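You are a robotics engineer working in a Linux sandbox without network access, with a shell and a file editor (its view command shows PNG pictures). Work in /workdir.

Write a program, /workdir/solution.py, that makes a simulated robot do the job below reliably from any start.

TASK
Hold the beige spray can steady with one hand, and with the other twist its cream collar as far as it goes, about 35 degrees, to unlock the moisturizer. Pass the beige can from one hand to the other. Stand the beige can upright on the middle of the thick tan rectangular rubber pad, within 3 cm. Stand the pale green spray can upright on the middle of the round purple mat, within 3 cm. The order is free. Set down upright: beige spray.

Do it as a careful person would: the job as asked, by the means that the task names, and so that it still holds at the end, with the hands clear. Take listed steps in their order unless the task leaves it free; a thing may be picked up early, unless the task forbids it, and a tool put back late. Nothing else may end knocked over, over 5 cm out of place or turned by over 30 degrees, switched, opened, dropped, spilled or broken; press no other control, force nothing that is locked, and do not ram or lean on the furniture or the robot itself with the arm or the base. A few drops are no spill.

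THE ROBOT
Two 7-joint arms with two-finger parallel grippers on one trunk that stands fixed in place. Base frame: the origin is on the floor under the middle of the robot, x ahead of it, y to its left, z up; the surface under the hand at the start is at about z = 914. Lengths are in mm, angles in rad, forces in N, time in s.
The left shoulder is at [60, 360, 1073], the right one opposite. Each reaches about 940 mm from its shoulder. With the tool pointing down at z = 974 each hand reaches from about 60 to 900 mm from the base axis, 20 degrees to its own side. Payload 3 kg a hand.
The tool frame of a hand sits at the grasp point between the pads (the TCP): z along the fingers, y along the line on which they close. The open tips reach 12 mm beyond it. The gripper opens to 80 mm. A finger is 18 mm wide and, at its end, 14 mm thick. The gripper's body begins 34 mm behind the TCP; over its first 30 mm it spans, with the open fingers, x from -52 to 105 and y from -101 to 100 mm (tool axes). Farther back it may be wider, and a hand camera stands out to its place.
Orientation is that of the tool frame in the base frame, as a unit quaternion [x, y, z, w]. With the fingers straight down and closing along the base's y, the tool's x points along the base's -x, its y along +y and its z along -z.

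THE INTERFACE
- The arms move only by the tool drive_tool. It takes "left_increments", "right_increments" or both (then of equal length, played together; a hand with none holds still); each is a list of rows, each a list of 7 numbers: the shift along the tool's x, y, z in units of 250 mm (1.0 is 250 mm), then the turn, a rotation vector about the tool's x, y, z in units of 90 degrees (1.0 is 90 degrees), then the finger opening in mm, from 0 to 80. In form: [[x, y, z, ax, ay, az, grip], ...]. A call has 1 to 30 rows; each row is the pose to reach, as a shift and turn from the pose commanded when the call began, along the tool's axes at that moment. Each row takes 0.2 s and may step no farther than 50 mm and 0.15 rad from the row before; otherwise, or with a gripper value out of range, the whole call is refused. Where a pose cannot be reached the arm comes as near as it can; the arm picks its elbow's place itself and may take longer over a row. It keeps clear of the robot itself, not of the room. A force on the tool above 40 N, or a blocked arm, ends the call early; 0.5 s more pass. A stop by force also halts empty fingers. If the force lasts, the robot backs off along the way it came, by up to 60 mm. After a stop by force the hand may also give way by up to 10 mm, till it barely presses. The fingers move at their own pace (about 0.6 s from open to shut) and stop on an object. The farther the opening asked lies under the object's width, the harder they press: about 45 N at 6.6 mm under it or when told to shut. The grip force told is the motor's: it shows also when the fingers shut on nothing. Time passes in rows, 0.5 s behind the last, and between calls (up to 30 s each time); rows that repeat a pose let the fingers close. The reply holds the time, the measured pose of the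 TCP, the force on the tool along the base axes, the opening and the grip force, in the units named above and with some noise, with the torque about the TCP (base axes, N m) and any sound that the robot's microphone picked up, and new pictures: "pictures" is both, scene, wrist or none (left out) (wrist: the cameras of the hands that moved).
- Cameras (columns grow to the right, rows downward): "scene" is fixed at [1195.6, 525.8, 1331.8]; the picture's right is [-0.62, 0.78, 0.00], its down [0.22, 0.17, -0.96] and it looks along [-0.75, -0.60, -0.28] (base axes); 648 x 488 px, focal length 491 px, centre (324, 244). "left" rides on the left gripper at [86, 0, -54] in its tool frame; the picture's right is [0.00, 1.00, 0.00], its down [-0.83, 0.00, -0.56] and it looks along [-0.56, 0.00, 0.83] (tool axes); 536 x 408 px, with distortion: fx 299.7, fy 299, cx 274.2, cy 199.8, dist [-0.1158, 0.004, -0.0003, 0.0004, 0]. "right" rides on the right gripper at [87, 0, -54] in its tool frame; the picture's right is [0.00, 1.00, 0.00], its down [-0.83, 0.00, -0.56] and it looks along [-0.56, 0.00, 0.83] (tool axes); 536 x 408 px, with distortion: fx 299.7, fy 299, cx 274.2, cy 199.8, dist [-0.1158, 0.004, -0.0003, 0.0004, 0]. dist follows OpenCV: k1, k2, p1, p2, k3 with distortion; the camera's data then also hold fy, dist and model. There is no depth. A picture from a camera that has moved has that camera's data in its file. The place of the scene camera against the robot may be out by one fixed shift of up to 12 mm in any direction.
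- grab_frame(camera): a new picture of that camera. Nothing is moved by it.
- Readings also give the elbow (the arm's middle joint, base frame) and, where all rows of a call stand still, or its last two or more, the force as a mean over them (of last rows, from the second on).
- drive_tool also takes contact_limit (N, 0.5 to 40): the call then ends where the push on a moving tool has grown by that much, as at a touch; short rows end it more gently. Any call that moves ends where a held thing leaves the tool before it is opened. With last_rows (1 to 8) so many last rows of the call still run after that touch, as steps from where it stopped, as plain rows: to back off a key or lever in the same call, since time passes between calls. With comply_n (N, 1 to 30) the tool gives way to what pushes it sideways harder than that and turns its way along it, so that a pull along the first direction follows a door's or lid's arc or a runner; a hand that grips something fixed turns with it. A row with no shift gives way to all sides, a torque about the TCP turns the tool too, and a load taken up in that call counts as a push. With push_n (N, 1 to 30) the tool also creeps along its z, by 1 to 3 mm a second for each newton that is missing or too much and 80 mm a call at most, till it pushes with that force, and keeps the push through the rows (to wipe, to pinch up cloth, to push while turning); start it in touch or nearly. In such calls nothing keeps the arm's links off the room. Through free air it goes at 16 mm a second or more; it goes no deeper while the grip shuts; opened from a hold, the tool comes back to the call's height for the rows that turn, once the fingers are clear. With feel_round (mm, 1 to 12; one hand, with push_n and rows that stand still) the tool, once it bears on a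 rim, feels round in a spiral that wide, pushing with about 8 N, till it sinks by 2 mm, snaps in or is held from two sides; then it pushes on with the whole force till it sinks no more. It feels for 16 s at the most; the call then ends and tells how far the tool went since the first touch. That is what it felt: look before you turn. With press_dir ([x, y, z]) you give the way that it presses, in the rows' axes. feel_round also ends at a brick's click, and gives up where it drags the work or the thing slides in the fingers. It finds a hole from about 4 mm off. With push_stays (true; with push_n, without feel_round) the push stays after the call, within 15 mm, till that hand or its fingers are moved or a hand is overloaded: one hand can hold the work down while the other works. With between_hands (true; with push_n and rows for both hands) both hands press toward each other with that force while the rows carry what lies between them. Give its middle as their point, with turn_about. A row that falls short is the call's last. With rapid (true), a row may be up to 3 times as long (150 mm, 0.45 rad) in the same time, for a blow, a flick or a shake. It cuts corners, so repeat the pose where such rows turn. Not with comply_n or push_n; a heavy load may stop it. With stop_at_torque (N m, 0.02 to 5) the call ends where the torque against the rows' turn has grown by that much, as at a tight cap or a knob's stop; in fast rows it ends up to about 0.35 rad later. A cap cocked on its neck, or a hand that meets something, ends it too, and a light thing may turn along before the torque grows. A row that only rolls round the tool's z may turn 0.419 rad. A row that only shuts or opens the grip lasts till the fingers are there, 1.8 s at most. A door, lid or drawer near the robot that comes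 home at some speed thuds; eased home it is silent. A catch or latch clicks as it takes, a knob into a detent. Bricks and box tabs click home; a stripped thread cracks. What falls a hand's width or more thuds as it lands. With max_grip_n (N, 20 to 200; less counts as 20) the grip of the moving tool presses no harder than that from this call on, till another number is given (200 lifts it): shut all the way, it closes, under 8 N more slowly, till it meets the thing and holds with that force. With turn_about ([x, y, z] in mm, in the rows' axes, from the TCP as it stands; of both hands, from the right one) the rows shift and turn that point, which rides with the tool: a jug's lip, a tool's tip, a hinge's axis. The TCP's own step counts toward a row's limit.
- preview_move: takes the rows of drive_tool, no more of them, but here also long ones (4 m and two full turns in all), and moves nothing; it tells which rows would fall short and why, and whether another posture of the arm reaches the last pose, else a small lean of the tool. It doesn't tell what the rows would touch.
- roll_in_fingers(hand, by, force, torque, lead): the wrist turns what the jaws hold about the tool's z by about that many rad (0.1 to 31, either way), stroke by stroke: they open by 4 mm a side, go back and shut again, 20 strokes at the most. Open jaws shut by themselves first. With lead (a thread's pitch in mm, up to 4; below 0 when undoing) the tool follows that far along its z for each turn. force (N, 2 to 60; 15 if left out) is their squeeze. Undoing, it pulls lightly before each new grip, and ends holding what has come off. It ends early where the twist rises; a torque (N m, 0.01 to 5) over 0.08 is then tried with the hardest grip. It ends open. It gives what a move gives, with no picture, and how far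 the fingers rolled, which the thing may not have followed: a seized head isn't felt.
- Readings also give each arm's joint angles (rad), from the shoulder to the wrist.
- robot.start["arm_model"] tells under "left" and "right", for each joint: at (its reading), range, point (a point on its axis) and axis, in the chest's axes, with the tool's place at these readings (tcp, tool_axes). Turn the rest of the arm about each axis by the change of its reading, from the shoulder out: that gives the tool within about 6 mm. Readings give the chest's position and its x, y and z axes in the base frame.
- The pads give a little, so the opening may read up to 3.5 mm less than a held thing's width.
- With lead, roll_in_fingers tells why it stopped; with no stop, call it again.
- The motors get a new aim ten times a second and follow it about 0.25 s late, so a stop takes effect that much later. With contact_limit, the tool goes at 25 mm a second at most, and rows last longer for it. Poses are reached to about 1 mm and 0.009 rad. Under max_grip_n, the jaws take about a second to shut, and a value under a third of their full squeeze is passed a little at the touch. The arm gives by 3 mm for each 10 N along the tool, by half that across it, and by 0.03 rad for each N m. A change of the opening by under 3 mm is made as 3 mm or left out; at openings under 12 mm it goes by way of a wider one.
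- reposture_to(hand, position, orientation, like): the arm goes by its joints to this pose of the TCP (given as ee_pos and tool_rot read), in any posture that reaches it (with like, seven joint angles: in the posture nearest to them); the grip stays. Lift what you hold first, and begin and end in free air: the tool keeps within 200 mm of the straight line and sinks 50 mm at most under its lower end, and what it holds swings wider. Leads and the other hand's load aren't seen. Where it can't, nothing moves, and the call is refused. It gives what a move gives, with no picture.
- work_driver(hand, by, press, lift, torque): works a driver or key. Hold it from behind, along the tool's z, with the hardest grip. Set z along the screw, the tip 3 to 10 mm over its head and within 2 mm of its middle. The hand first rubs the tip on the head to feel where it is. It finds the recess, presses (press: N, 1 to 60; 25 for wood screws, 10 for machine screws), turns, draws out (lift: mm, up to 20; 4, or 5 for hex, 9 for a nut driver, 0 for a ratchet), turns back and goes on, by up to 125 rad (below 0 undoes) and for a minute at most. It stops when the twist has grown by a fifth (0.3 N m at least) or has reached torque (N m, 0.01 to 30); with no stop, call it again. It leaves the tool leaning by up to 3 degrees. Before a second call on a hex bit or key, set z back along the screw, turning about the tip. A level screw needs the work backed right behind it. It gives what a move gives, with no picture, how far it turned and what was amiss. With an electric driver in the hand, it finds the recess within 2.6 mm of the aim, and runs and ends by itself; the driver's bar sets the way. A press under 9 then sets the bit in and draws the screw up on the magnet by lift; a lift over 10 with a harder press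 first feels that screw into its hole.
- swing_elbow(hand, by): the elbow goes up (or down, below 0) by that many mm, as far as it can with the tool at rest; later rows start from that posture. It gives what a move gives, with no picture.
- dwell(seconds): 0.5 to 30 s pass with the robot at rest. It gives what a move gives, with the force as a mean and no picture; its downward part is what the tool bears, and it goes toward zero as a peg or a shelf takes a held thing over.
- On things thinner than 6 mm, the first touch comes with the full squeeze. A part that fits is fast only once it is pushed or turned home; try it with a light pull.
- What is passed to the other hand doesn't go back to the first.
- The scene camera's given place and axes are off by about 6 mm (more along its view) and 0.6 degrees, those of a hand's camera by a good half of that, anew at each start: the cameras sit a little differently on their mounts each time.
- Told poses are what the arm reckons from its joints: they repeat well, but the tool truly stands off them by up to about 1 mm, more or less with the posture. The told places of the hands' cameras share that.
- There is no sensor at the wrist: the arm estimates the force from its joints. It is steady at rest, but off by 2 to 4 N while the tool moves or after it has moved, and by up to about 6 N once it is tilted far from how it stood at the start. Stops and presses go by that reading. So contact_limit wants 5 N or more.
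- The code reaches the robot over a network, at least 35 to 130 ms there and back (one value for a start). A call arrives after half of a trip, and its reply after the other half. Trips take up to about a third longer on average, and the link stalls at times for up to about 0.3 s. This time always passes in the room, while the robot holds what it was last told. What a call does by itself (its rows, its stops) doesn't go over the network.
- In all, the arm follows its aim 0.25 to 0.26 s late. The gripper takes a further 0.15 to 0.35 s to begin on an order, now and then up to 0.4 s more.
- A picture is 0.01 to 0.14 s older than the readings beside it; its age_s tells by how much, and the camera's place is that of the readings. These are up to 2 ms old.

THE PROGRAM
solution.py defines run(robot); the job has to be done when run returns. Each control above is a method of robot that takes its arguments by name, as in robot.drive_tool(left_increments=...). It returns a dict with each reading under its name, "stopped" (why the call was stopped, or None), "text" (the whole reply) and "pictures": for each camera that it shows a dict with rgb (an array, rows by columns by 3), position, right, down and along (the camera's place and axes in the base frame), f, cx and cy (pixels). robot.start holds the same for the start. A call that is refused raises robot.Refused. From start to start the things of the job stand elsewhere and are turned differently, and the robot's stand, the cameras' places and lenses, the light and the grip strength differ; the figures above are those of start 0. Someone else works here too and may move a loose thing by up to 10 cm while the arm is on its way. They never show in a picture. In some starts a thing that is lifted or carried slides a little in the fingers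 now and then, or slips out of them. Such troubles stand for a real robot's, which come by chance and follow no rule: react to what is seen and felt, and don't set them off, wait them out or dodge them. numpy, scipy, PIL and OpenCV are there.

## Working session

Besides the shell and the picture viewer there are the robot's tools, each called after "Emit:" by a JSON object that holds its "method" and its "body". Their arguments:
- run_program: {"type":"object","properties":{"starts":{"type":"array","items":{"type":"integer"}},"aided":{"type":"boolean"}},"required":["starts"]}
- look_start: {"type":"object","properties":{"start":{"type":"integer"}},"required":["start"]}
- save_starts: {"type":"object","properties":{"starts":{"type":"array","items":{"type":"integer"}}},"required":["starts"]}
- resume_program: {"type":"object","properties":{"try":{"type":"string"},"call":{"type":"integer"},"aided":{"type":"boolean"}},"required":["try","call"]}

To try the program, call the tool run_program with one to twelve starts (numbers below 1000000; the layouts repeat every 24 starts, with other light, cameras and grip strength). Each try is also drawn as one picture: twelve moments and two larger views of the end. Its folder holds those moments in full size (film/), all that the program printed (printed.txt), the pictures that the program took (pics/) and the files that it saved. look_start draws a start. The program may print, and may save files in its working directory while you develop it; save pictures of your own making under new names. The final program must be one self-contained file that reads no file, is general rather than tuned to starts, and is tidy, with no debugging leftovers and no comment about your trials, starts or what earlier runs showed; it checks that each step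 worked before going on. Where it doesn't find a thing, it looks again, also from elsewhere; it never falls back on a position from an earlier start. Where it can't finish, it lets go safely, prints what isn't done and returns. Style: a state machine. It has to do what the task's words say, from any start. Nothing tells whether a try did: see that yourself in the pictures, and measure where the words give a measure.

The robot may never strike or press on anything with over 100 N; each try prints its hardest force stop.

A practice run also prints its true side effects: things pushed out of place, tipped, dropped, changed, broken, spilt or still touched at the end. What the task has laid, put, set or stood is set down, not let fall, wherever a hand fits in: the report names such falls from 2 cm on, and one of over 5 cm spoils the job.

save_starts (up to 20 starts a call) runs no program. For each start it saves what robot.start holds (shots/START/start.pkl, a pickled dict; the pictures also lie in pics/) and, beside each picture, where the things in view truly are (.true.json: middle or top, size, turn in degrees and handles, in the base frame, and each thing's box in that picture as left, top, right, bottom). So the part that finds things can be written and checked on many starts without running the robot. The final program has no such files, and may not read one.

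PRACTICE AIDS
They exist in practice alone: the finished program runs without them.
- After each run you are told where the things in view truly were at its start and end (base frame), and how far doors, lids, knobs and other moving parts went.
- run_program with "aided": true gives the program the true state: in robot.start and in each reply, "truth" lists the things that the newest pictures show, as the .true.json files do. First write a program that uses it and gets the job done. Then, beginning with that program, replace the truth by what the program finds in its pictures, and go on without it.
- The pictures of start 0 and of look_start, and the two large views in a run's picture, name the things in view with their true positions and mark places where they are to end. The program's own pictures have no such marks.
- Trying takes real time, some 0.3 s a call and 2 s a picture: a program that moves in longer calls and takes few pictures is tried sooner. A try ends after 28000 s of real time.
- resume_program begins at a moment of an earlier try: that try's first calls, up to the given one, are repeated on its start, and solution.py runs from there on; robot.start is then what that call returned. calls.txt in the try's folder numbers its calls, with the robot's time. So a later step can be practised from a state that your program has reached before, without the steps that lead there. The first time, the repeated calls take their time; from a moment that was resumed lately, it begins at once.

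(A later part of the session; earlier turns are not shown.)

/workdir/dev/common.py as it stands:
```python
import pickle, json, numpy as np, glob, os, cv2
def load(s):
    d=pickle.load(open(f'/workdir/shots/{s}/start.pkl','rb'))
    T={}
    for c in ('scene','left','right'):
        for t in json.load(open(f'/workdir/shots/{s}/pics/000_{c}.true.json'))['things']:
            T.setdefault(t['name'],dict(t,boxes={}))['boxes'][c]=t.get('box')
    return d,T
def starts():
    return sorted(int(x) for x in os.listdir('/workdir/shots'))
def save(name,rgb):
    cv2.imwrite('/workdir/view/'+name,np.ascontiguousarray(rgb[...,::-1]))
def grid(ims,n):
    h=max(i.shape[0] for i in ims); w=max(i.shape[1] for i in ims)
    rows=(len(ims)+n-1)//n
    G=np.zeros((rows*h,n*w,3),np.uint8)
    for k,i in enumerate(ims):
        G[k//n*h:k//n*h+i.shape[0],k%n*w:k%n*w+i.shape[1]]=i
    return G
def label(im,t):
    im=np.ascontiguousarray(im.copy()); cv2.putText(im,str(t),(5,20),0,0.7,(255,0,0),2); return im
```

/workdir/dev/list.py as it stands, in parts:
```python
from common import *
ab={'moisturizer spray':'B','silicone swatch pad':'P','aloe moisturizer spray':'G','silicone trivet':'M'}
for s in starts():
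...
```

View /workdir/view/scene0.png

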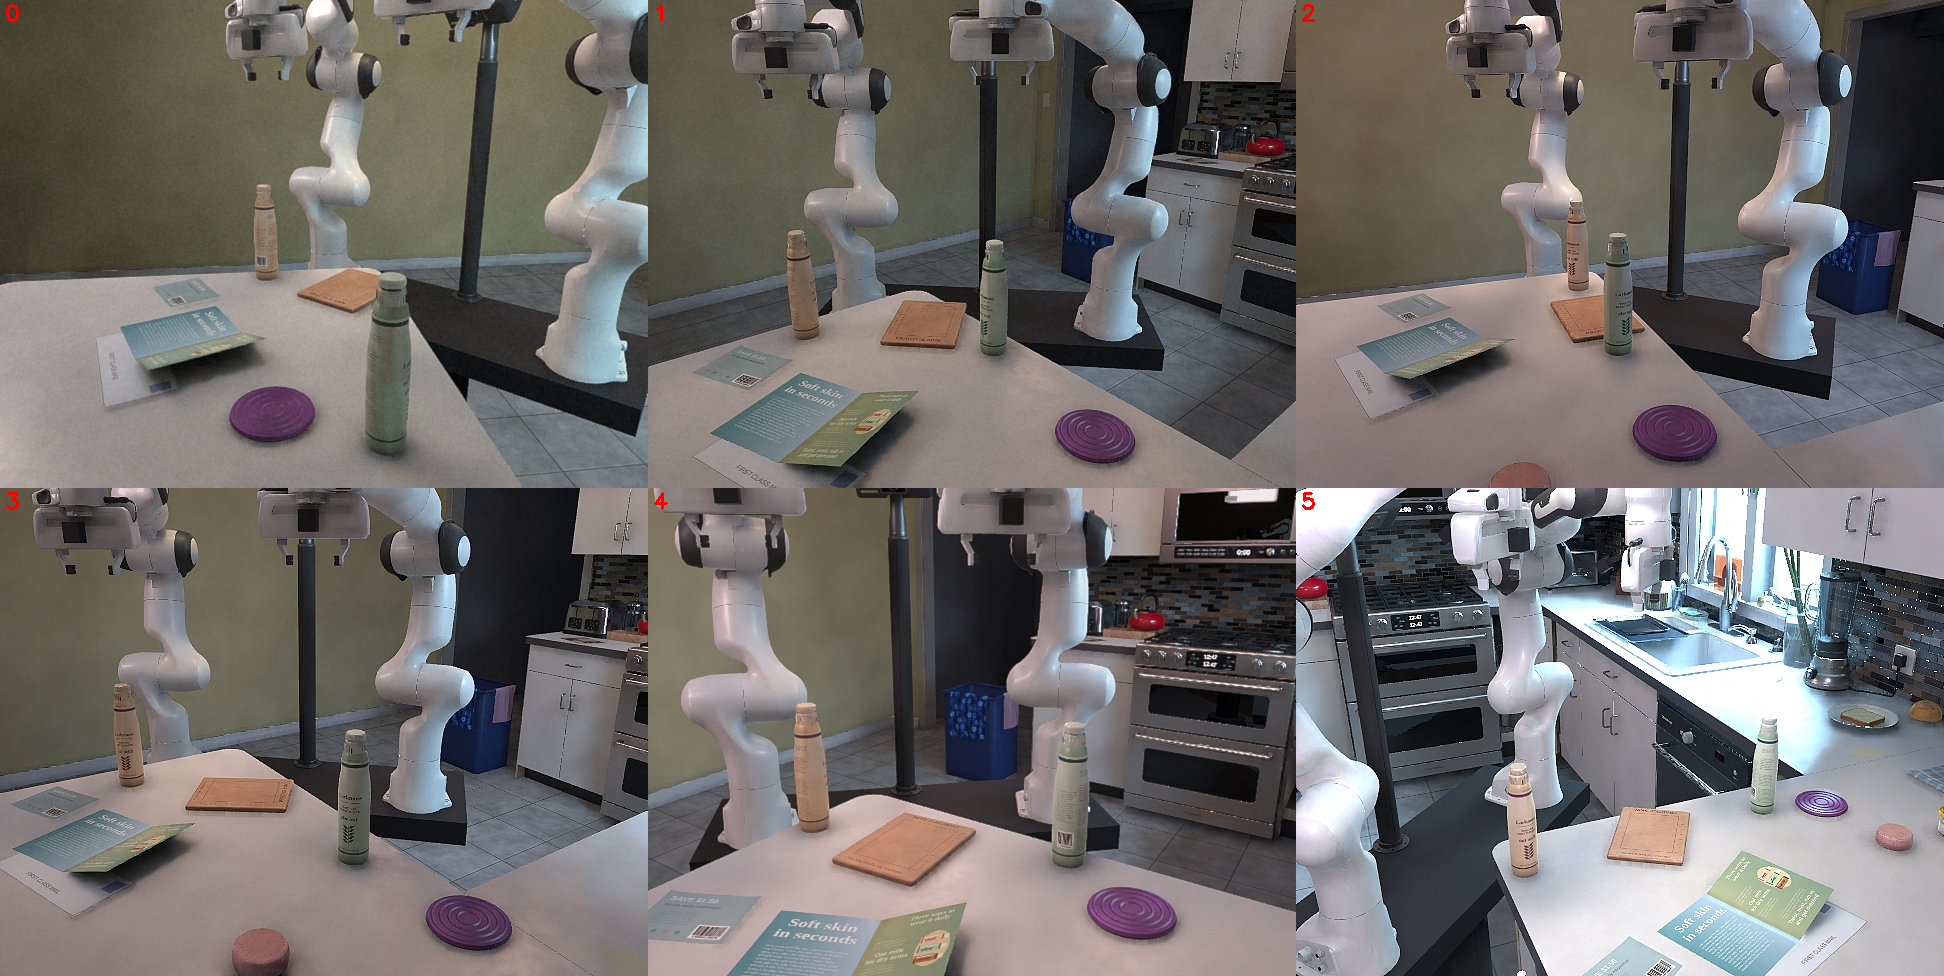

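View /workdir/view/left0.png

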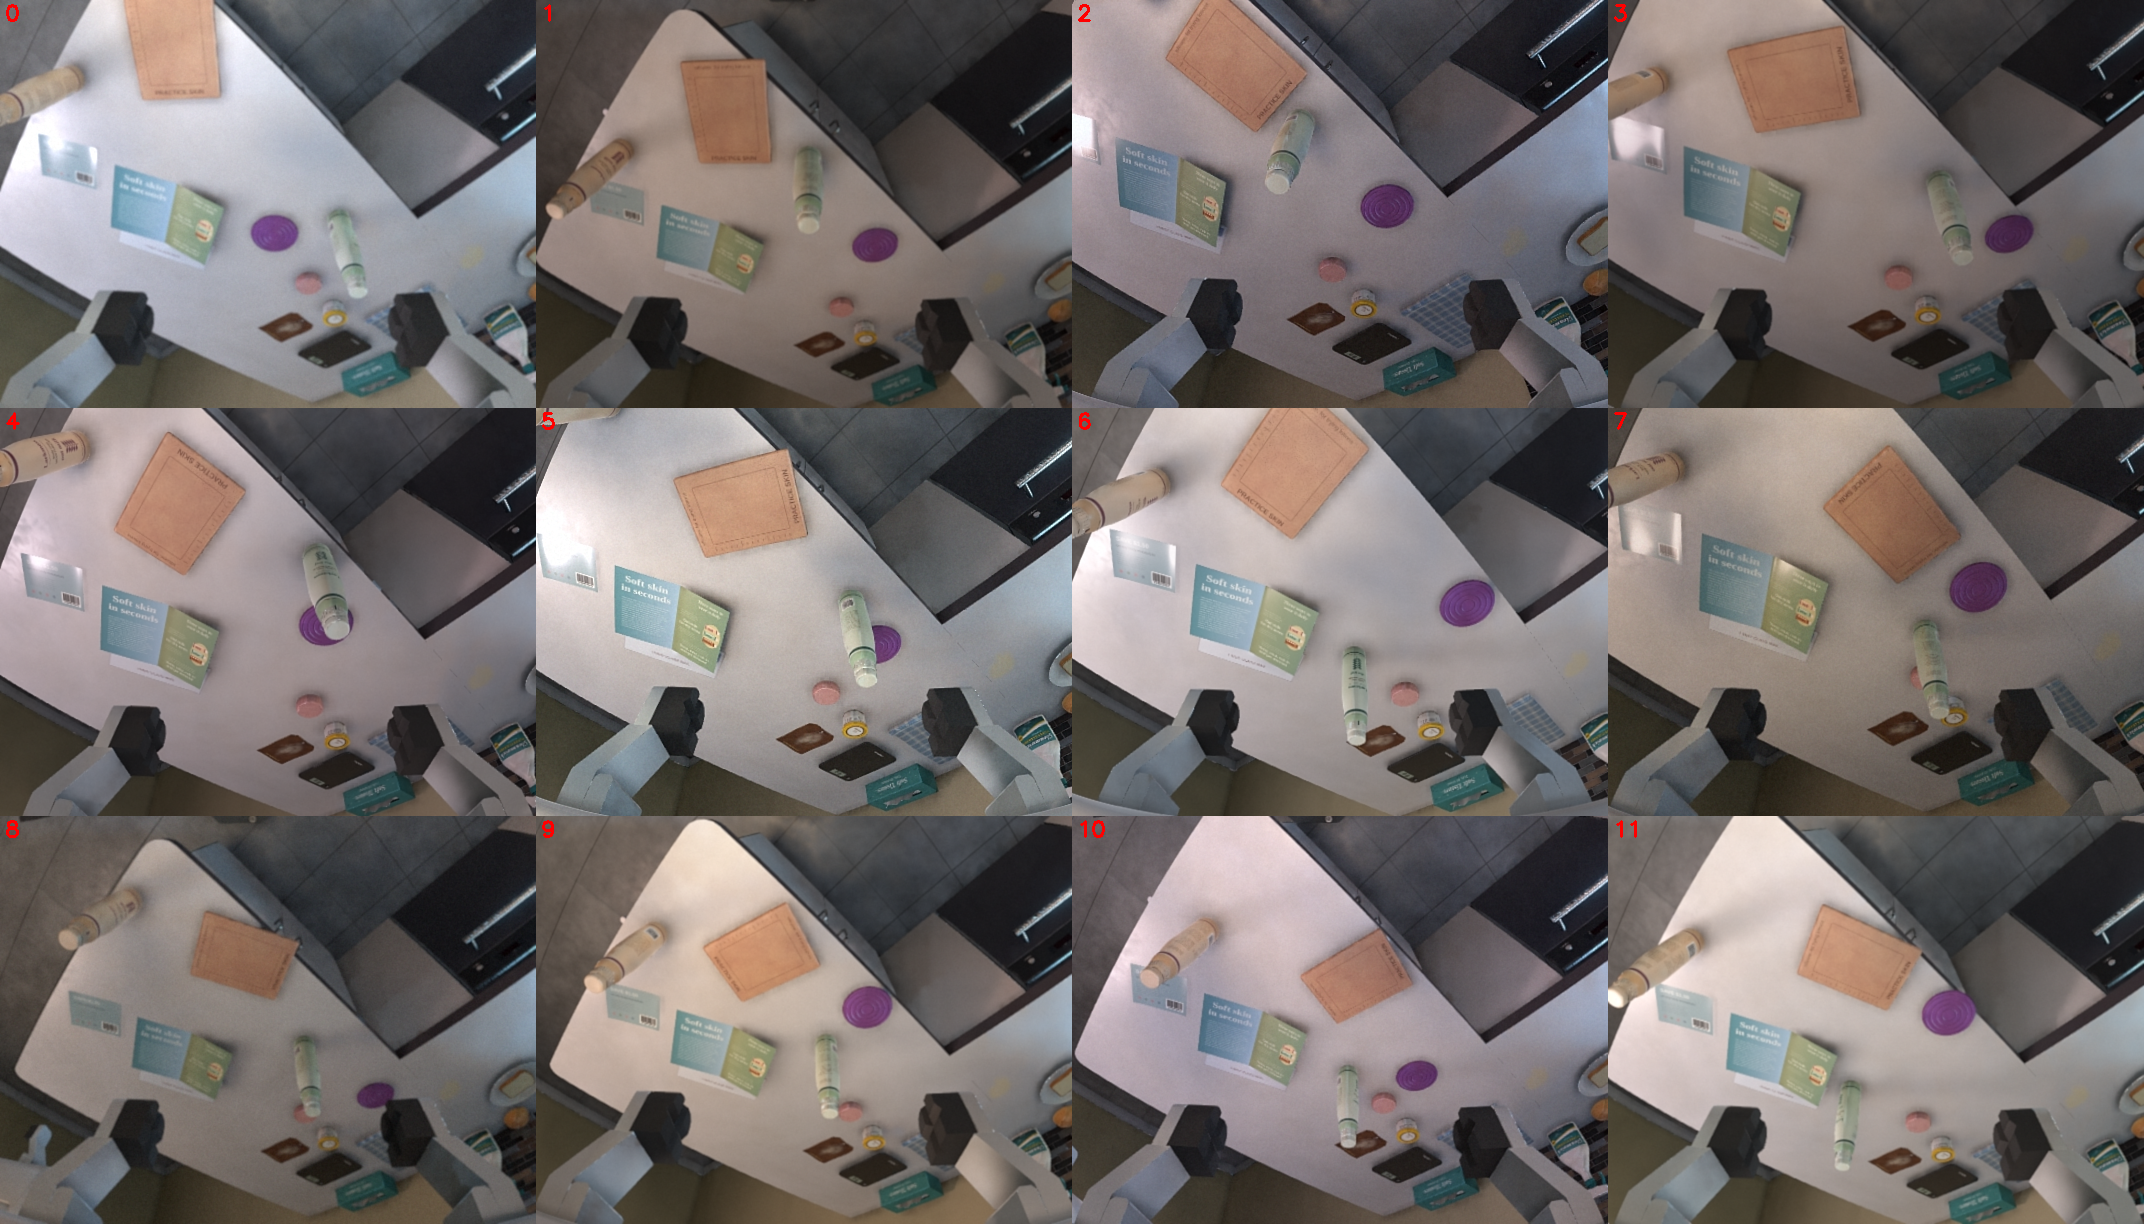

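```bash
cd /workdir/dev; cat > zoom.py <<'E'
from common import *
out=[]
for s in starts():
    d,T=load(s)
    for n in ('moisturizer spray','aloe moisturizer spray'):
        b=T[n]['boxes'].get('scene')
        if b: out.append((b[3]-b[1],s,n,b))
out.sort(reverse=True)
ims=[]
for want in ('moisturizer spray','aloe moisturizer spray'):
  for h,s,n,b in [o for o in out if o[2]==want][:6]:
    im=load(s)[0]['pictures']['scene']['rgb']
    cx=(b[0]+b[2])//2; 
    c=im[max(0,b[1]-45):b[3]+8,max(0,cx-35):cx+35]
    c=cv2.resize(c,None,fx=4,fy=4,interpolation=cv2.INTER_CUBIC)
    ims.append(label(c,s))
save('zoom.png',grid(ims,6))
E
python3 zoom.py
```

```text
(no output)
```

View /workdir/view/zoom.png

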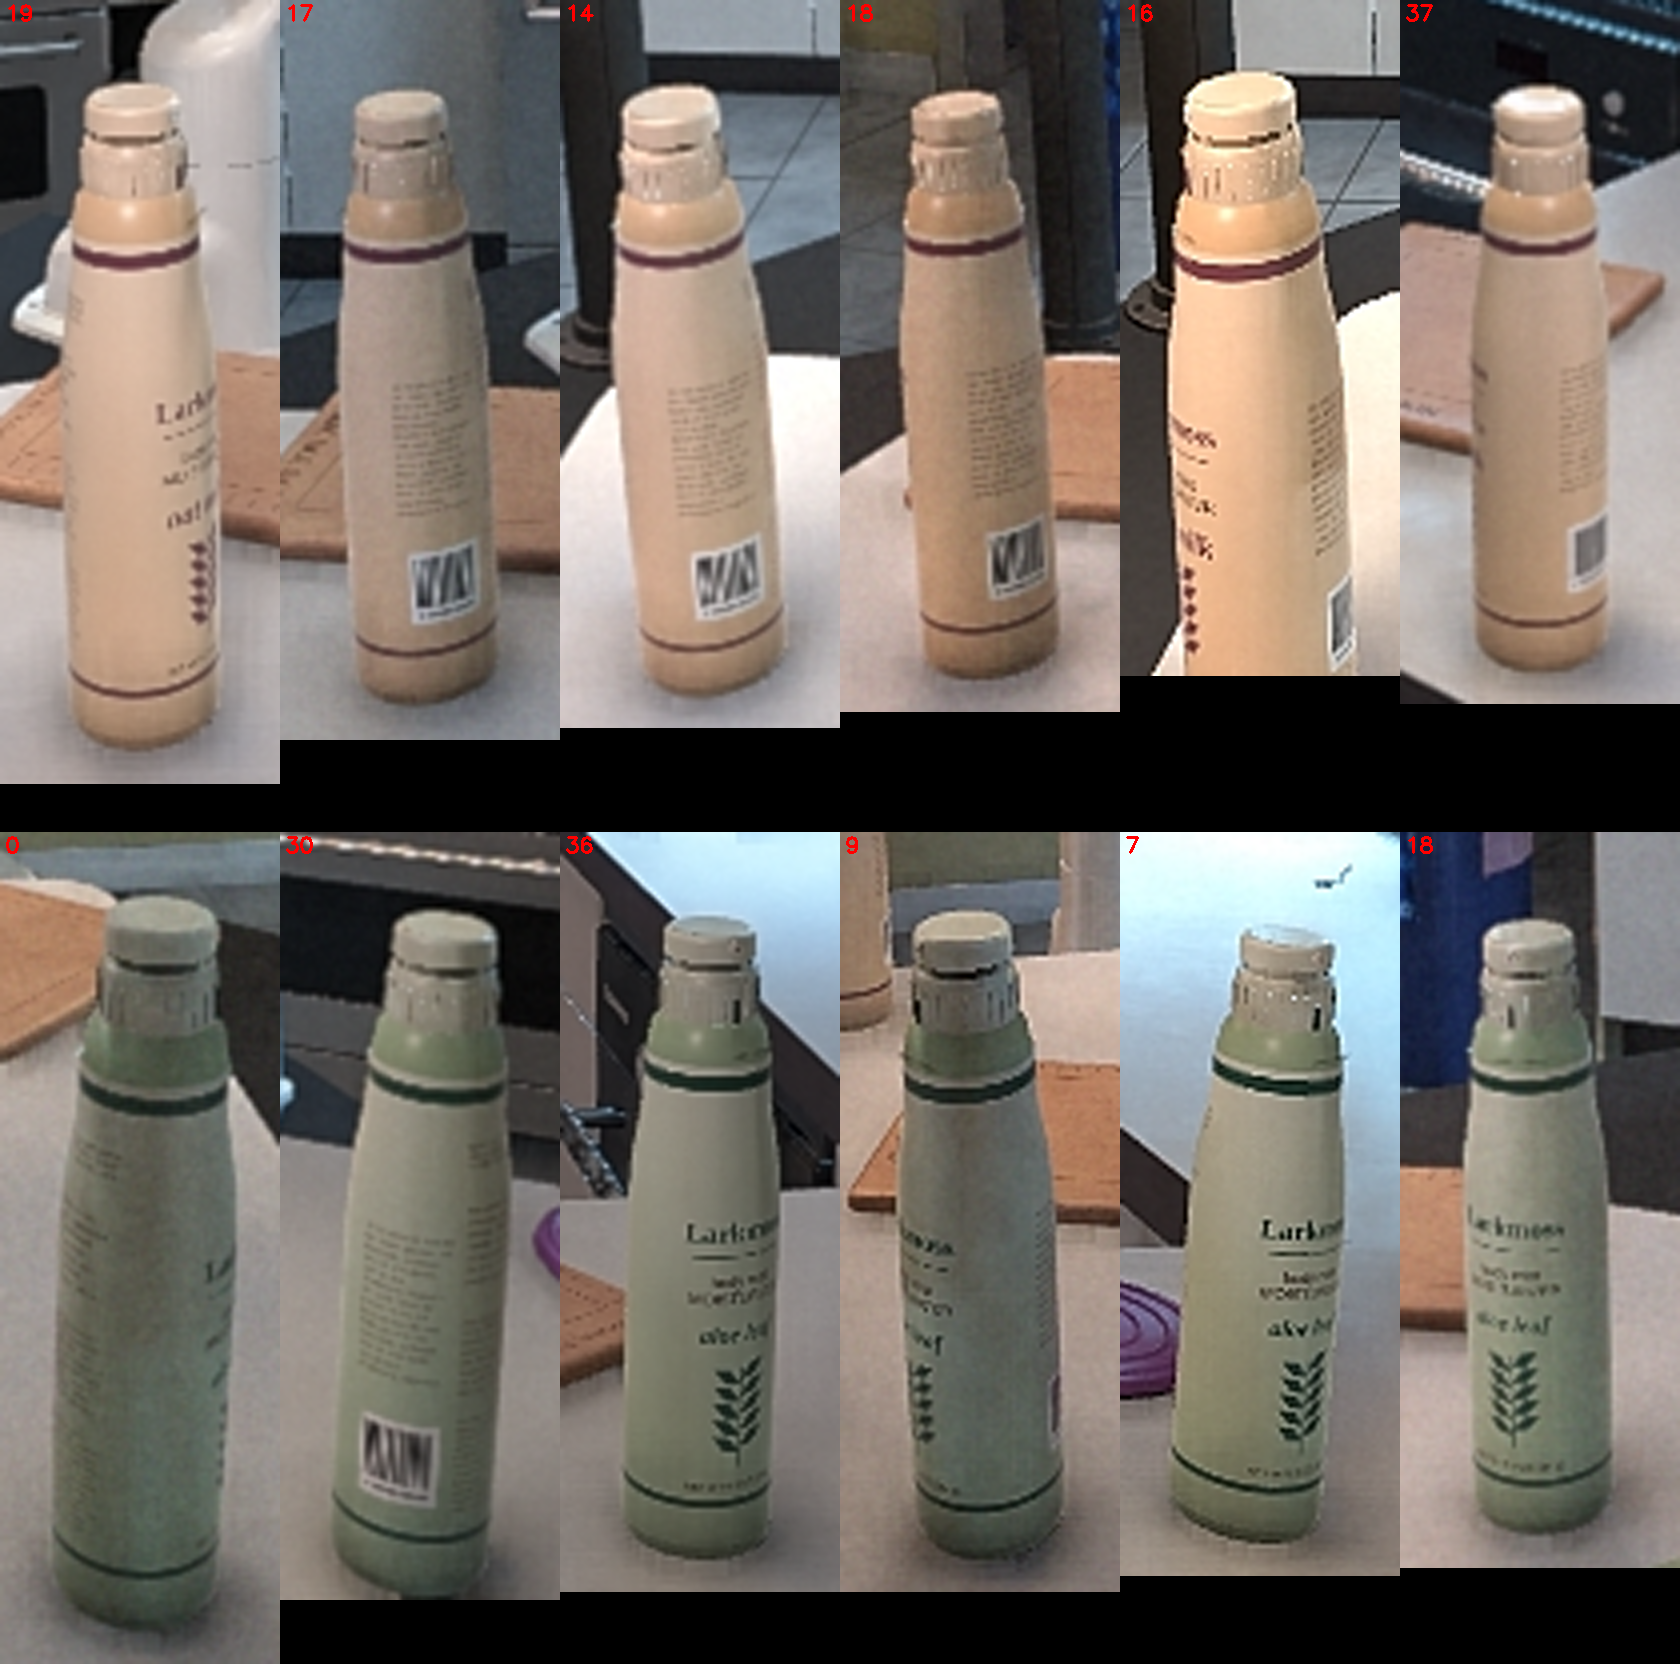

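```bash
cd /workdir/dev; cat >> common.py <<'E'
def project(p,P):
    d=np.asarray(P,float)-p['position']
    z=d@p['along']; zz=np.maximum(z,1e-3); x=d@p['right']/zz; y=d@p['down']/zz
    r2=x*x+y*y
    if 'dist' in p:
        k1,k2,p1,p2,k3=p['dist']; g=1+k1*r2+k2*r2*r2+k3*r2**3
        x,y=x*g+2*p1*x*y+p2*(r2+2*x*x),y*g+p1*(r2+2*y*y)+2*p2*x*y
    u=p['f']*x+p['cx']; v=p.get('fy',p['f'])*y+p['cy']
    bad=(z<5)|(r2>2.5)
    return np.where(bad,-999,u),np.where(bad,-999,v)
E
cat > ortho.py <<'E'
from common import *
X,Y=np.meshgrid(np.arange(1300,100,-2.),np.arange(800,-700,-2.),indexing='ij')
P=np.stack([X,Y,0*X+914],-1)
ims=[]
for s in (8,12,17,3,21,15):
    d,T=load(s); p=d['pictures']['left']
    u,v=project(p,P); im=cv2.remap(p['rgb'],u.astype('f4'),v.astype('f4'),1)
    for x in range(200,1300,200): cv2.line(im,(0,(1300-x)//2),(750,(1300-x)//2),(255,255,0)); cv2.putText(im,str(x),(0,(1300-x)//2),0,.5,(255,255,0))
    for y in range(-600,800,200): cv2.line(im,((800-y)//2,0),((800-y)//2,600),(255,255,0)); cv2.putText(im,str(y),((800-y)//2,595),0,.5,(255,255,0))
    for n in ('moisturizer spray','aloe moisturizer spray','silicone trivet','silicone swatch pad'):
        c=T[n]['centre']; cv2.circle(im,(int((800-c[1])/2),int((1300-c[0])/2)),13,(255,0,0),1)
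    ims.append(label(im,s))
save('ortho.png',grid(ims,3))
E
python3 ortho.py
```

```text
(no output)
```

View /workdir/view/ortho.png

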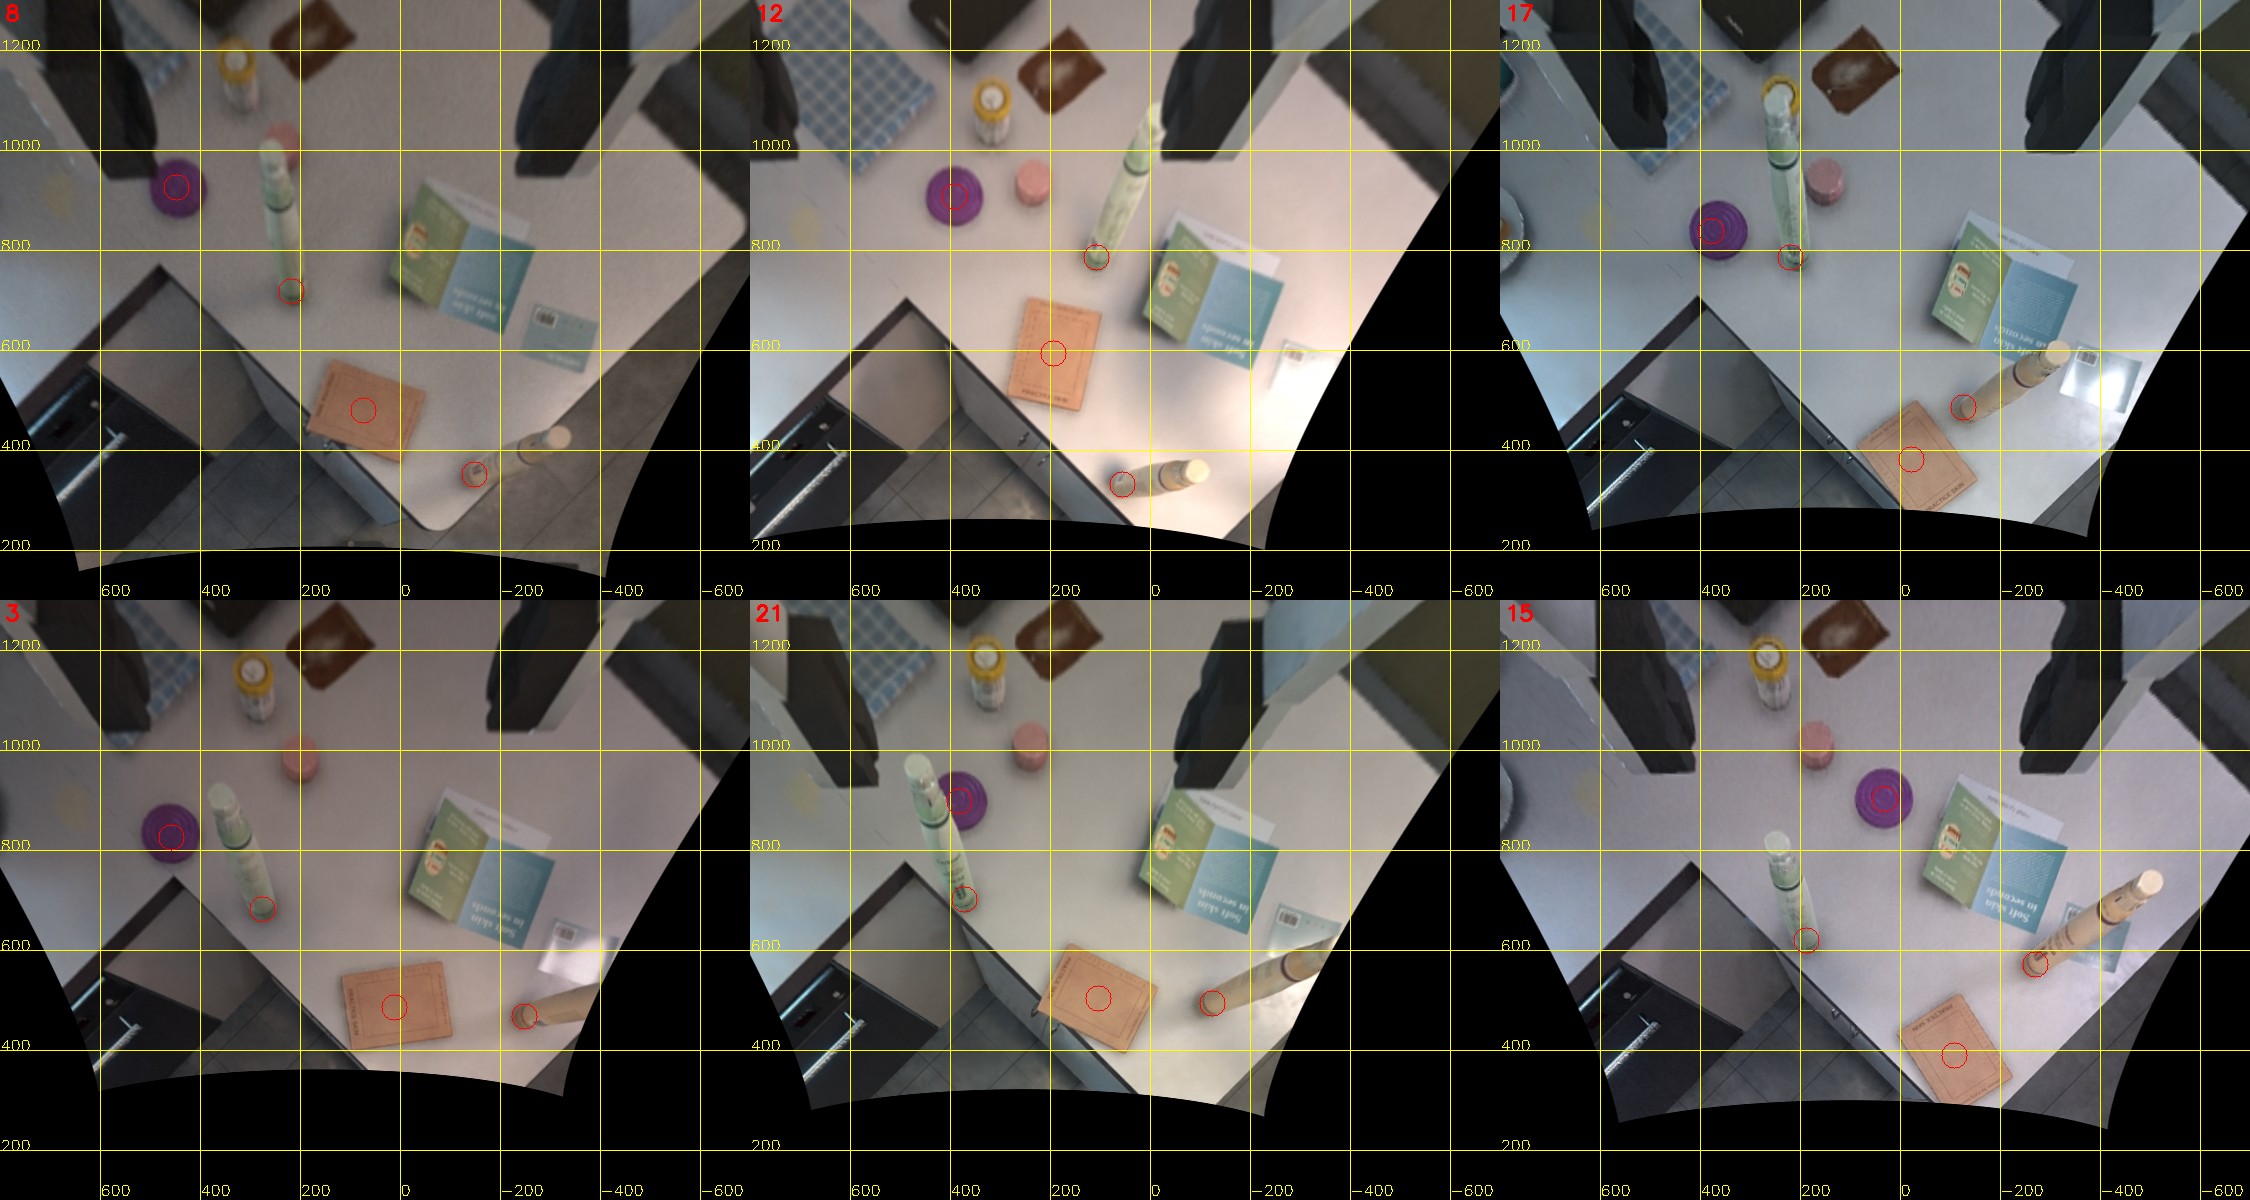

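```bash
cd /workdir/dev; cat > kin.py <<'E'
import numpy as np
from scipy.spatial.transform import Rotation as Rot
TABLE=914.
def side_rot(heading,pitch=0.0):
    z=np.array([np.cos(heading)*np.cos(pitch),np.sin(heading)*np.cos(pitch),-np.sin(pitch)])
    y=np.array([np.sin(heading),-np.cos(heading),0.])
    return np.column_stack([np.cross(y,z),y,z])
def down_rot(heading):
    z=np.array([0,0,-1.]); x=-np.array([np.cos(heading),np.sin(heading),0.])
    return np.column_stack([x,np.cross(z,x),z])
class Arm:
    def __init__(s,start,hand):
        m=start['arm_model'][hand]
        C=np.array(start['chest axes']).T; c=np.array(start['chest position'])
        s.at=np.array(m['at']); s.lo,s.hi=np.array(m['range']).T
        s.point=np.array(m['point'])@C.T+c
        a=np.array(m['axis'])@C.T; s.axis=a/np.linalg.norm(a,axis=1)[:,None]
        s.tcp=C@np.array(m['tcp'])+c
        s.R=Rot.from_matrix(C@np.array(m['tool_axes']).T).as_matrix()
        s.K=np.array([np.cross(np.eye(3),a) for a in s.axis]); s.KK=s.K@s.K
        P=s.point; A=s.axis
        fore=A[4]*np.sign(A[4]@(P[4]-P[3])); tz=s.R[:,2]
        n=P[6]-P[5]; n-=tz*(n@tz)
        B=[(1,P[0]+(P[2]-P[0])*.45,66),(2,P[0]+(P[2]-P[0])*.7,62),(2,P[3]+A[3]*50,62),(3,P[3]-A[3]*50,62),
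           (3,P[4]-fore*290,62),(4,P[4]-fore*220,58),(4,P[4]-fore*150+A[5]*65,45),(4,P[4]-fore*75+A[5]*85,42),(4,P[4]+A[5]*75,56),
           (5,P[4],56),(5,P[4]+n-tz*30,52),(5,P[4]+n+tz*15,48)]
        T=[((0,0,-135),50),((0,50,-125),36),((0,-50,-125),36)]
        T+=[((0,y,z),33) for y in (-75,-38,0,38,75) for z in (-64,-95)]
        T+=[((78,0,-64),32),((50,0,-85),32),((0,47,-15),16),((0,-47,-15),16),((0,47,2),13),((0,-47,2),13)]
        B+=[(6,s.tcp+s.R@np.array(p,float),r) for p,r in T]
        s.blink=np.array([b[0] for b in B]); s.bpos=np.array([b[1] for b in B]); s.brad=np.array([b[2] for b in B],float)
    def frames(s,q):
        q=np.atleast_2d(q); d=q-s.at; N=len(q)
        J=np.eye(3)+np.sin(d)[...,None,None]*s.K+(1-np.cos(d))[...,None,None]*s.KK
        Rs=np.empty((N,7,3,3)); ts=np.empty((N,7,3))
        R=np.broadcast_to(np.eye(3),(N,3,3)); t=np.zeros((N,3))
        for i in range(7):
            R2=R@J[:,i]; t=t+(R-R2)@s.point[i]; R=R2
            Rs[:,i]=R; ts[:,i]=t
        return Rs,ts
    def fk(s,q):
        Rs,ts=s.frames(q)
        p=Rs[:,6]@s.tcp+ts[:,6]
        ax=np.einsum('nijk,ik->nij',Rs,s.axis); pt=np.einsum('nijk,ik->nij',Rs,s.point)+ts
        J=np.concatenate([np.cross(ax,p[:,None]-pt)/300,ax],2).transpose(0,2,1)
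        return p,Rs[:,6]@s.R,J
    def balls(s,q):
        Rs,ts=s.frames(q)
        return np.einsum('nijk,ik->nij',Rs[:,s.blink],s.bpos)+ts[:,s.blink]
    def ik(s,q,p,R,iters=40):
        q=np.array(np.atleast_2d(q),float)
        for i in range(iters+1):
            pp,RR,J=s.fk(q)
            e=np.concatenate([(p-pp)/300,Rot.from_matrix(R@RR.transpose(0,2,1)).as_rotvec()],1)
            err=np.linalg.norm(e,axis=1)
            if i==iters or err.max()<5e-4: break
            dq=(J.transpose(0,2,1)@np.linalg.solve(J@J.transpose(0,2,1)+1e-3*np.eye(6),e[...,None]))[...,0]
            dq*=np.minimum(1,.4/(np.abs(dq).max(1,keepdims=True)+1e-9))
            q=np.clip(q+dq,s.lo,s.hi)
        return q,err
    def margin(s,q): return np.minimum(q-s.lo,s.hi-q).min(-1)
E
cat > reach.py <<'E'
from common import *; from kin import *
import sys,time
np.set_printoptions(precision=2,suppress=True,linewidth=160)
d,T=load(0)
rng=np.random.default_rng(0)
for hand,xy,h in (('right',(413,-273),100),('right',(293,-107),100),('right',(572,-270),100),('left',(400,-60),80),('left',(590,194),80),('left',(514,67),100),('left',(700,370),100),('left',(899,20),100)):
    A=Arm(d,hand); print(hand,xy, 'radial',np.degrees(np.arctan2(xy[1]-A.point[0][1],xy[0]-60)).round())
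    for hd in (range(0,121,30) if hand=='right' else range(-120,61,30)):
        q0=rng.uniform(A.lo,A.hi,(200,7))
        q,e=A.ik(q0,np.array([*xy,TABLE+h]),side_rot(np.radians(hd),np.radians(5)))
        B=A.balls(q); cl=(B[...,2]-A.brad).min(1)-TABLE
        m=A.margin(q); ok=(e<2e-3)&(cl>30)&(np.abs(q[:,2])<1.6)
        if ok.any():
            i=np.argmax(np.where(ok,m,-1)); print('  ',hd,ok.sum(),q[i],'m %.2f cl %.0f'%(m[i],cl[i]),'elbow',B[i,2:4].mean(0).round())
E
time python3 reach.py
```

```text
right (413, -273) radial 14.0
   0 2 [-0.5  -1.35  1.55  3.   -2.86  0.37  1.18] m 0.01 cl 62 elbow [-172. -141. 1145.]
   60 31 [ 0.65 -0.64 -0.96  2.99  1.55  0.9   0.5 ] m 0.05 cl 62 elbow [ -18. -504. 1356.]
   90 36 [-1.92 -1.2   1.47  2.64  1.73  2.74  0.42] m 0.38 cl 62 elbow [ 237. -115. 1196.]
   120 35 [ 0.96  0.58 -1.29  2.27  1.05  2.31  0.21] m 0.76 cl 62 elbow [ 234. -248. 1326.]
right (293, -107) radial 47.0
   0 6 [ 0.82 -0.52  0.6   3.03 -1.56  1.15 -0.53] m 0.00 cl 62 elbow [ -41. -399. 1381.]
   30 1 [ 0.17 -1.41  1.58  3.   -2.83  0.23  1.22] m 0.03 cl 62 elbow [-261. -330. 1124.]
   120 47 [-1.26 -0.91  1.4   2.72  1.58  2.47  0.38] m 0.31 cl 62 elbow [  62. -105. 1278.]
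right (572, -270) radial 10.0
   0 9 [-0.65 -0.18  0.91  2.68 -2.84  0.89 -0.03] m 0.03 cl 62 elbow [  93. -304. 1393.]
   30 22 [ 1.39 -0.4  -1.38  2.63  2.53  0.78 -0.02] m 0.33 cl 62 elbow [ 119. -482. 1370.]
   60 35 [-1.58  0.46  1.48  2.5   1.64  0.9   0.49] m 0.54 cl 62 elbow [ 140. -509. 1352.]
   90 39 [ 0.7   0.52 -1.03  2.17  1.57  2.    0.61] m 0.86 cl 62 elbow [ 253. -290. 1327.]
   120 43 [-0.33  0.56  0.16  1.76  0.93  1.96  0.69] m 1.16 cl 62 elbow [ 288. -423. 1298.]
left (400, -60) radial -51.0
   -120 37 [ 0.84  0.3  -0.35  2.25  1.57  1.59  0.6 ] m 0.79 cl 42 elbow [ 193.  253. 1352.]
   -90 22 [-0.78  0.75  1.48  2.46  1.89  0.58  0.18] m 0.57 cl 42 elbow [ 275.  458. 1299.]
   -60 2 [-0.79  0.62  1.52  2.59  2.86  0.81 -0.46] m 0.01 cl 42 elbow [ 251.  434. 1327.]
   -30 24 [ 2.31  0.05 -1.28  2.6  -2.54  1.01 -0.25] m 0.32 cl 42 elbow [  93.  279. 1388.]
   0 31 [ 1.78  0.19 -0.58  2.43 -1.79  1.23 -0.51] m 0.60 cl 42 elbow [  78.  227. 1371.]
   30 40 [ 0.53  0.54  0.84  2.09 -1.56  1.96 -0.61] m 0.95 cl 42 elbow [ 211.  201. 1315.]
   60 36 [ 1.27  0.65 -0.03  1.65 -0.97  2.01 -0.68] m 1.08 cl 42 elbow [ 139.  116. 1275.]
left (590, 194) radial -17.0
   -120 31 [-0.06  0.61 -0.    1.73  1.08  1.92  0.69] m 1.12 cl 42 elbow [ 308.  375. 1285.]
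   -90 24 [ 0.26  0.37 -0.35  2.16  1.53  1.64  0.63] m 0.88 cl 42 elbow [ 247.  341. 1340.]
   -60 30 [-1.32  0.84  1.45  2.4   1.73  0.52  0.27] m 0.63 cl 42 elbow [ 199.  575. 1276.]
   -30 16 [-1.27  0.41  1.45  2.54  2.75  0.83 -0.19] m 0.11 cl 42 elbow [ 178.  465. 1359.]
   0 17 [ 1.84  0.31 -1.41  2.54 -2.61  0.86  0.01] m 0.25 cl 42 elbow [ 109.  233. 1370.]
   30 40 [ 1.86  0.61 -1.33  2.4  -1.67  0.76 -0.41] m 0.64 cl 42 elbow [  81.  149. 1321.]
   60 37 [ 0.22  0.43  0.51  2.09 -1.51  1.76 -0.63] m 0.94 cl 42 elbow [ 245.  278. 1329.]
left (514, 67) radial -33.0
   -120 33 [ 0.64  0.45 -0.51  2.01  1.38  1.89  0.65] m 1.03 cl 62 elbow [ 246.  273. 1327.]
   -90 35 [-0.72  0.26  0.98  2.38  1.6   1.18  0.59] m 0.65 cl 62 elbow [ 200.  392. 1366.]
   -60 45 [-1.16  0.79  1.57  2.48  2.34  0.51 -0.18] m 0.52 cl 62 elbow [ 225.  533. 1296.]
   0 35 [ 2.32  0.49 -1.56  2.51 -2.13  0.73 -0.19] m 0.52 cl 62 elbow [  19.  194. 1351.]
   30 38 [ 1.18  0.2  -0.25  2.33 -1.58  1.4  -0.62] m 0.71 cl 62 elbow [ 132.  238. 1367.]
   60 37 [ 0.5   0.51  0.53  1.93 -1.33  1.98 -0.64] m 1.11 cl 62 elbow [ 230.  220. 1314.]
left (700, 370) radial 1.0
   -120 31 [-0.32  1.15  0.    0.76  1.11  2.31  1.02] m 0.58 cl 45 elbow [ 366.  461. 1127.]
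   -90 48 [-0.35  0.67  0.    1.58  1.27  1.78  0.84] m 1.05 cl 62 elbow [ 306.  451. 1268.]
   -60 32 [-0.51  0.41  0.23  2.02  1.62  1.29  0.71] m 1.01 cl 62 elbow [ 242.  441. 1331.]
   -30 28 [-1.22  0.51  1.12  2.2   2.18  0.69  0.23] m 0.68 cl 62 elbow [ 193.  509. 1331.]
   30 36 [ 1.32  0.73 -1.31  2.17 -2.22  0.51 -0.02] m 0.64 cl 62 elbow [ 193.  159. 1293.]
   60 38 [ 0.79  0.45 -0.59  2.04 -1.56  1.15 -0.7 ] m 0.99 cl 62 elbow [ 232.  250. 1328.]
left (899, 20) radial -22.0
   -60 12 [ 0.35  1.07 -0.11  0.93  1.95  0.83  1.08] m 0.66 cl 37 elbow [ 360.  261. 1154.]
   -30 20 [ 0.02  1.45  1.26  0.49  2.55 -0.07 -0.65] m 0.28 cl 62 elbow [ 375.  275. 1087.]
   0 35 [ 0.49  1.01 -0.15  0.98 -2.13  0.47 -0.78] m 0.72 cl 62 elbow [ 341.  225. 1172.]
   30 31 [ 0.42  1.4   0.5   0.43 -2.07  1.15 -1.38] m 0.33 cl 57 elbow [ 339.  191. 1057.]
real	0m1.980s
user	0m2.076s
sys	0m0.050s
```

```bash
cd /workdir/dev; cat > exp_base.py <<'E'
import pickle
np.set_printoptions(precision=2,suppress=True,linewidth=160)
class X:
    def __init__(s,robot):
        s.r=robot; s.last=robot.start; s.grip={'left':80,'right':80}; s.log=[]
        if 'arm_model' in robot.start: s.arm={h:Arm(robot.start,h) for h in s.grip}
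    def pose(s,h): return np.array(s.last[h+'_ee_pos']),Rot.from_quat(s.last[h+'_tool_rot']).as_matrix()
    def q(s,h): return np.array(s.last[h+'_joint angles'])
    def call(s,name,**k):
        r=getattr(s.r,name)(**k)
        s.log.append((name,k,r))
        if 'left_ee_pos' in r: s.last=r
        return r
    def show(s,h,tag=''):
        r=s.last; print(tag,h,'t',r['t'],'p',r[h+'_ee_pos'],'F',r[h+'_ft_force'],'T',r[h+'_ft_torque'],'w',r[h+'_grip_width'],r[h+'_grip_force'],'stop',r['stopped'],r.get('sound'))
    def move(s,h,p=None,R=None,grip=None,step=40,astep=.12,hold=0,**k):
        p0,R0=s.pose(h)
        p=p0 if p is None else np.array(p,float); R=R0 if R is None else R
        if grip is not None: s.grip[h]=grip
        d=R0.T@(p-p0); w=Rot.from_matrix(R0.T@R).as_rotvec()
        n=int(max(1,np.ceil(np.linalg.norm(d)/step),np.ceil(np.linalg.norm(w)/astep)))
        rows=[[*(d*f/250),*(w*f/(np.pi/2)),s.grip[h]] for f in list(np.arange(1,n+1)/n)+[1]*hold]
        q=s.q(h)
        r=s.call('drive_tool',**{h+'_increments':[[float(x) for x in r] for r in rows]},**k)
        if n>4:
            for f in np.linspace(0,1,30): q,e=s.arm[h].ik(q,p0+f*(p-p0),R0@Rot.from_rotvec(w*f).as_matrix())
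            print('  pinv',q[0],'real',s.q(h),'err',np.linalg.norm(s.pose(h)[0]-p).round(1))
        return r
    def squeeze(s,h,grip,n=1,**k):
        s.grip[h]=grip
        return s.call('drive_tool',**{h+'_increments':[[0,0,0,0,0,0,grip]]*n},**k)
    def truth(s,name):
        for _,_,r in s.log[::-1]+[(0,0,s.r.start)]:
            t=r.get('truth')
            if t:
                for x in (t['things'] if isinstance(t,dict) else t):
                    if x['name']==name: return x
    def dump(s): pickle.dump((s.r.start,s.log),open('log.pkl','wb'))
E
cat > exp1.py <<'E'
def run(robot):
    x=X(robot)
    try: go(x)
    finally: x.dump()
def go(x):
    print(type(x.r.start['truth']))
    c=np.array(x.truth('moisturizer spray')['centre']); c[2]=TABLE+110
    R=side_rot(np.radians(105)); z=R[:,2]
    x.move('right',c-z*130+[0,0,260],R,pictures='both'); x.show('right')
    x.move('right',c-z*130+[0,0,100],R,pictures='both'); x.show('right')
    x.move('right',c-z*130,R,pictures='both'); x.show('right')
    c=np.array(x.truth('moisturizer spray')['centre']); c[2]=TABLE+110
    x.move('right',c-z*60,R,pictures='wrist'); x.show('right')
    x.move('right',c,R,step=15,pictures='wrist'); x.show('right')
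    r=x.squeeze('right',0,pictures='both'); x.show('right'); print(r['text']); print(r.keys())
    top=x.pose('right')[0]; top[2]=1118
    D=down_rot(np.radians(-45))
    x.move('left',top+[0,0,150],D,pictures='both'); x.show('left')
    x.move('left',top+[0,0,50],D,pictures='both'); x.show('left')
    x.move('left',top,D,step=15,pictures='both'); x.show('left')
    r=x.squeeze('left',0,pictures='both'); x.show('left'); x.show('right')
    for k in range(16):
        r=x.call('drive_tool',left_increments=[[0,0,0,0,0,-3/90,0]]*3,pictures='scene' if k%2 else 'none')
        x.show('left',str(3*k+3)); x.show('right','    ')
        Rn=x.pose('left')[1]
        print('     hand turned',np.degrees(Rot.from_matrix(Rn@D.T).as_rotvec()),'collar',x.truth('spray collar')['now'],'button',x.truth('spray button')['now'],'yaw',x.truth('moisturizer spray')['yaw'])
        extra=[l for l in r['text'].split('\n') if not l.startswith(('left','right','t:','chest'))]
        if extra: print('     ',extra[:3])
        if abs(r['left_ft_torque'][2])>.6: break
    x.squeeze('left',80,pictures='both'); x.show('left')
    x.move('left',top+[0,0,100],pictures='both'); x.show('left')
E
cat kin.py exp_base.py exp1.py > ../solution.py
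```

```text
(no output)
```

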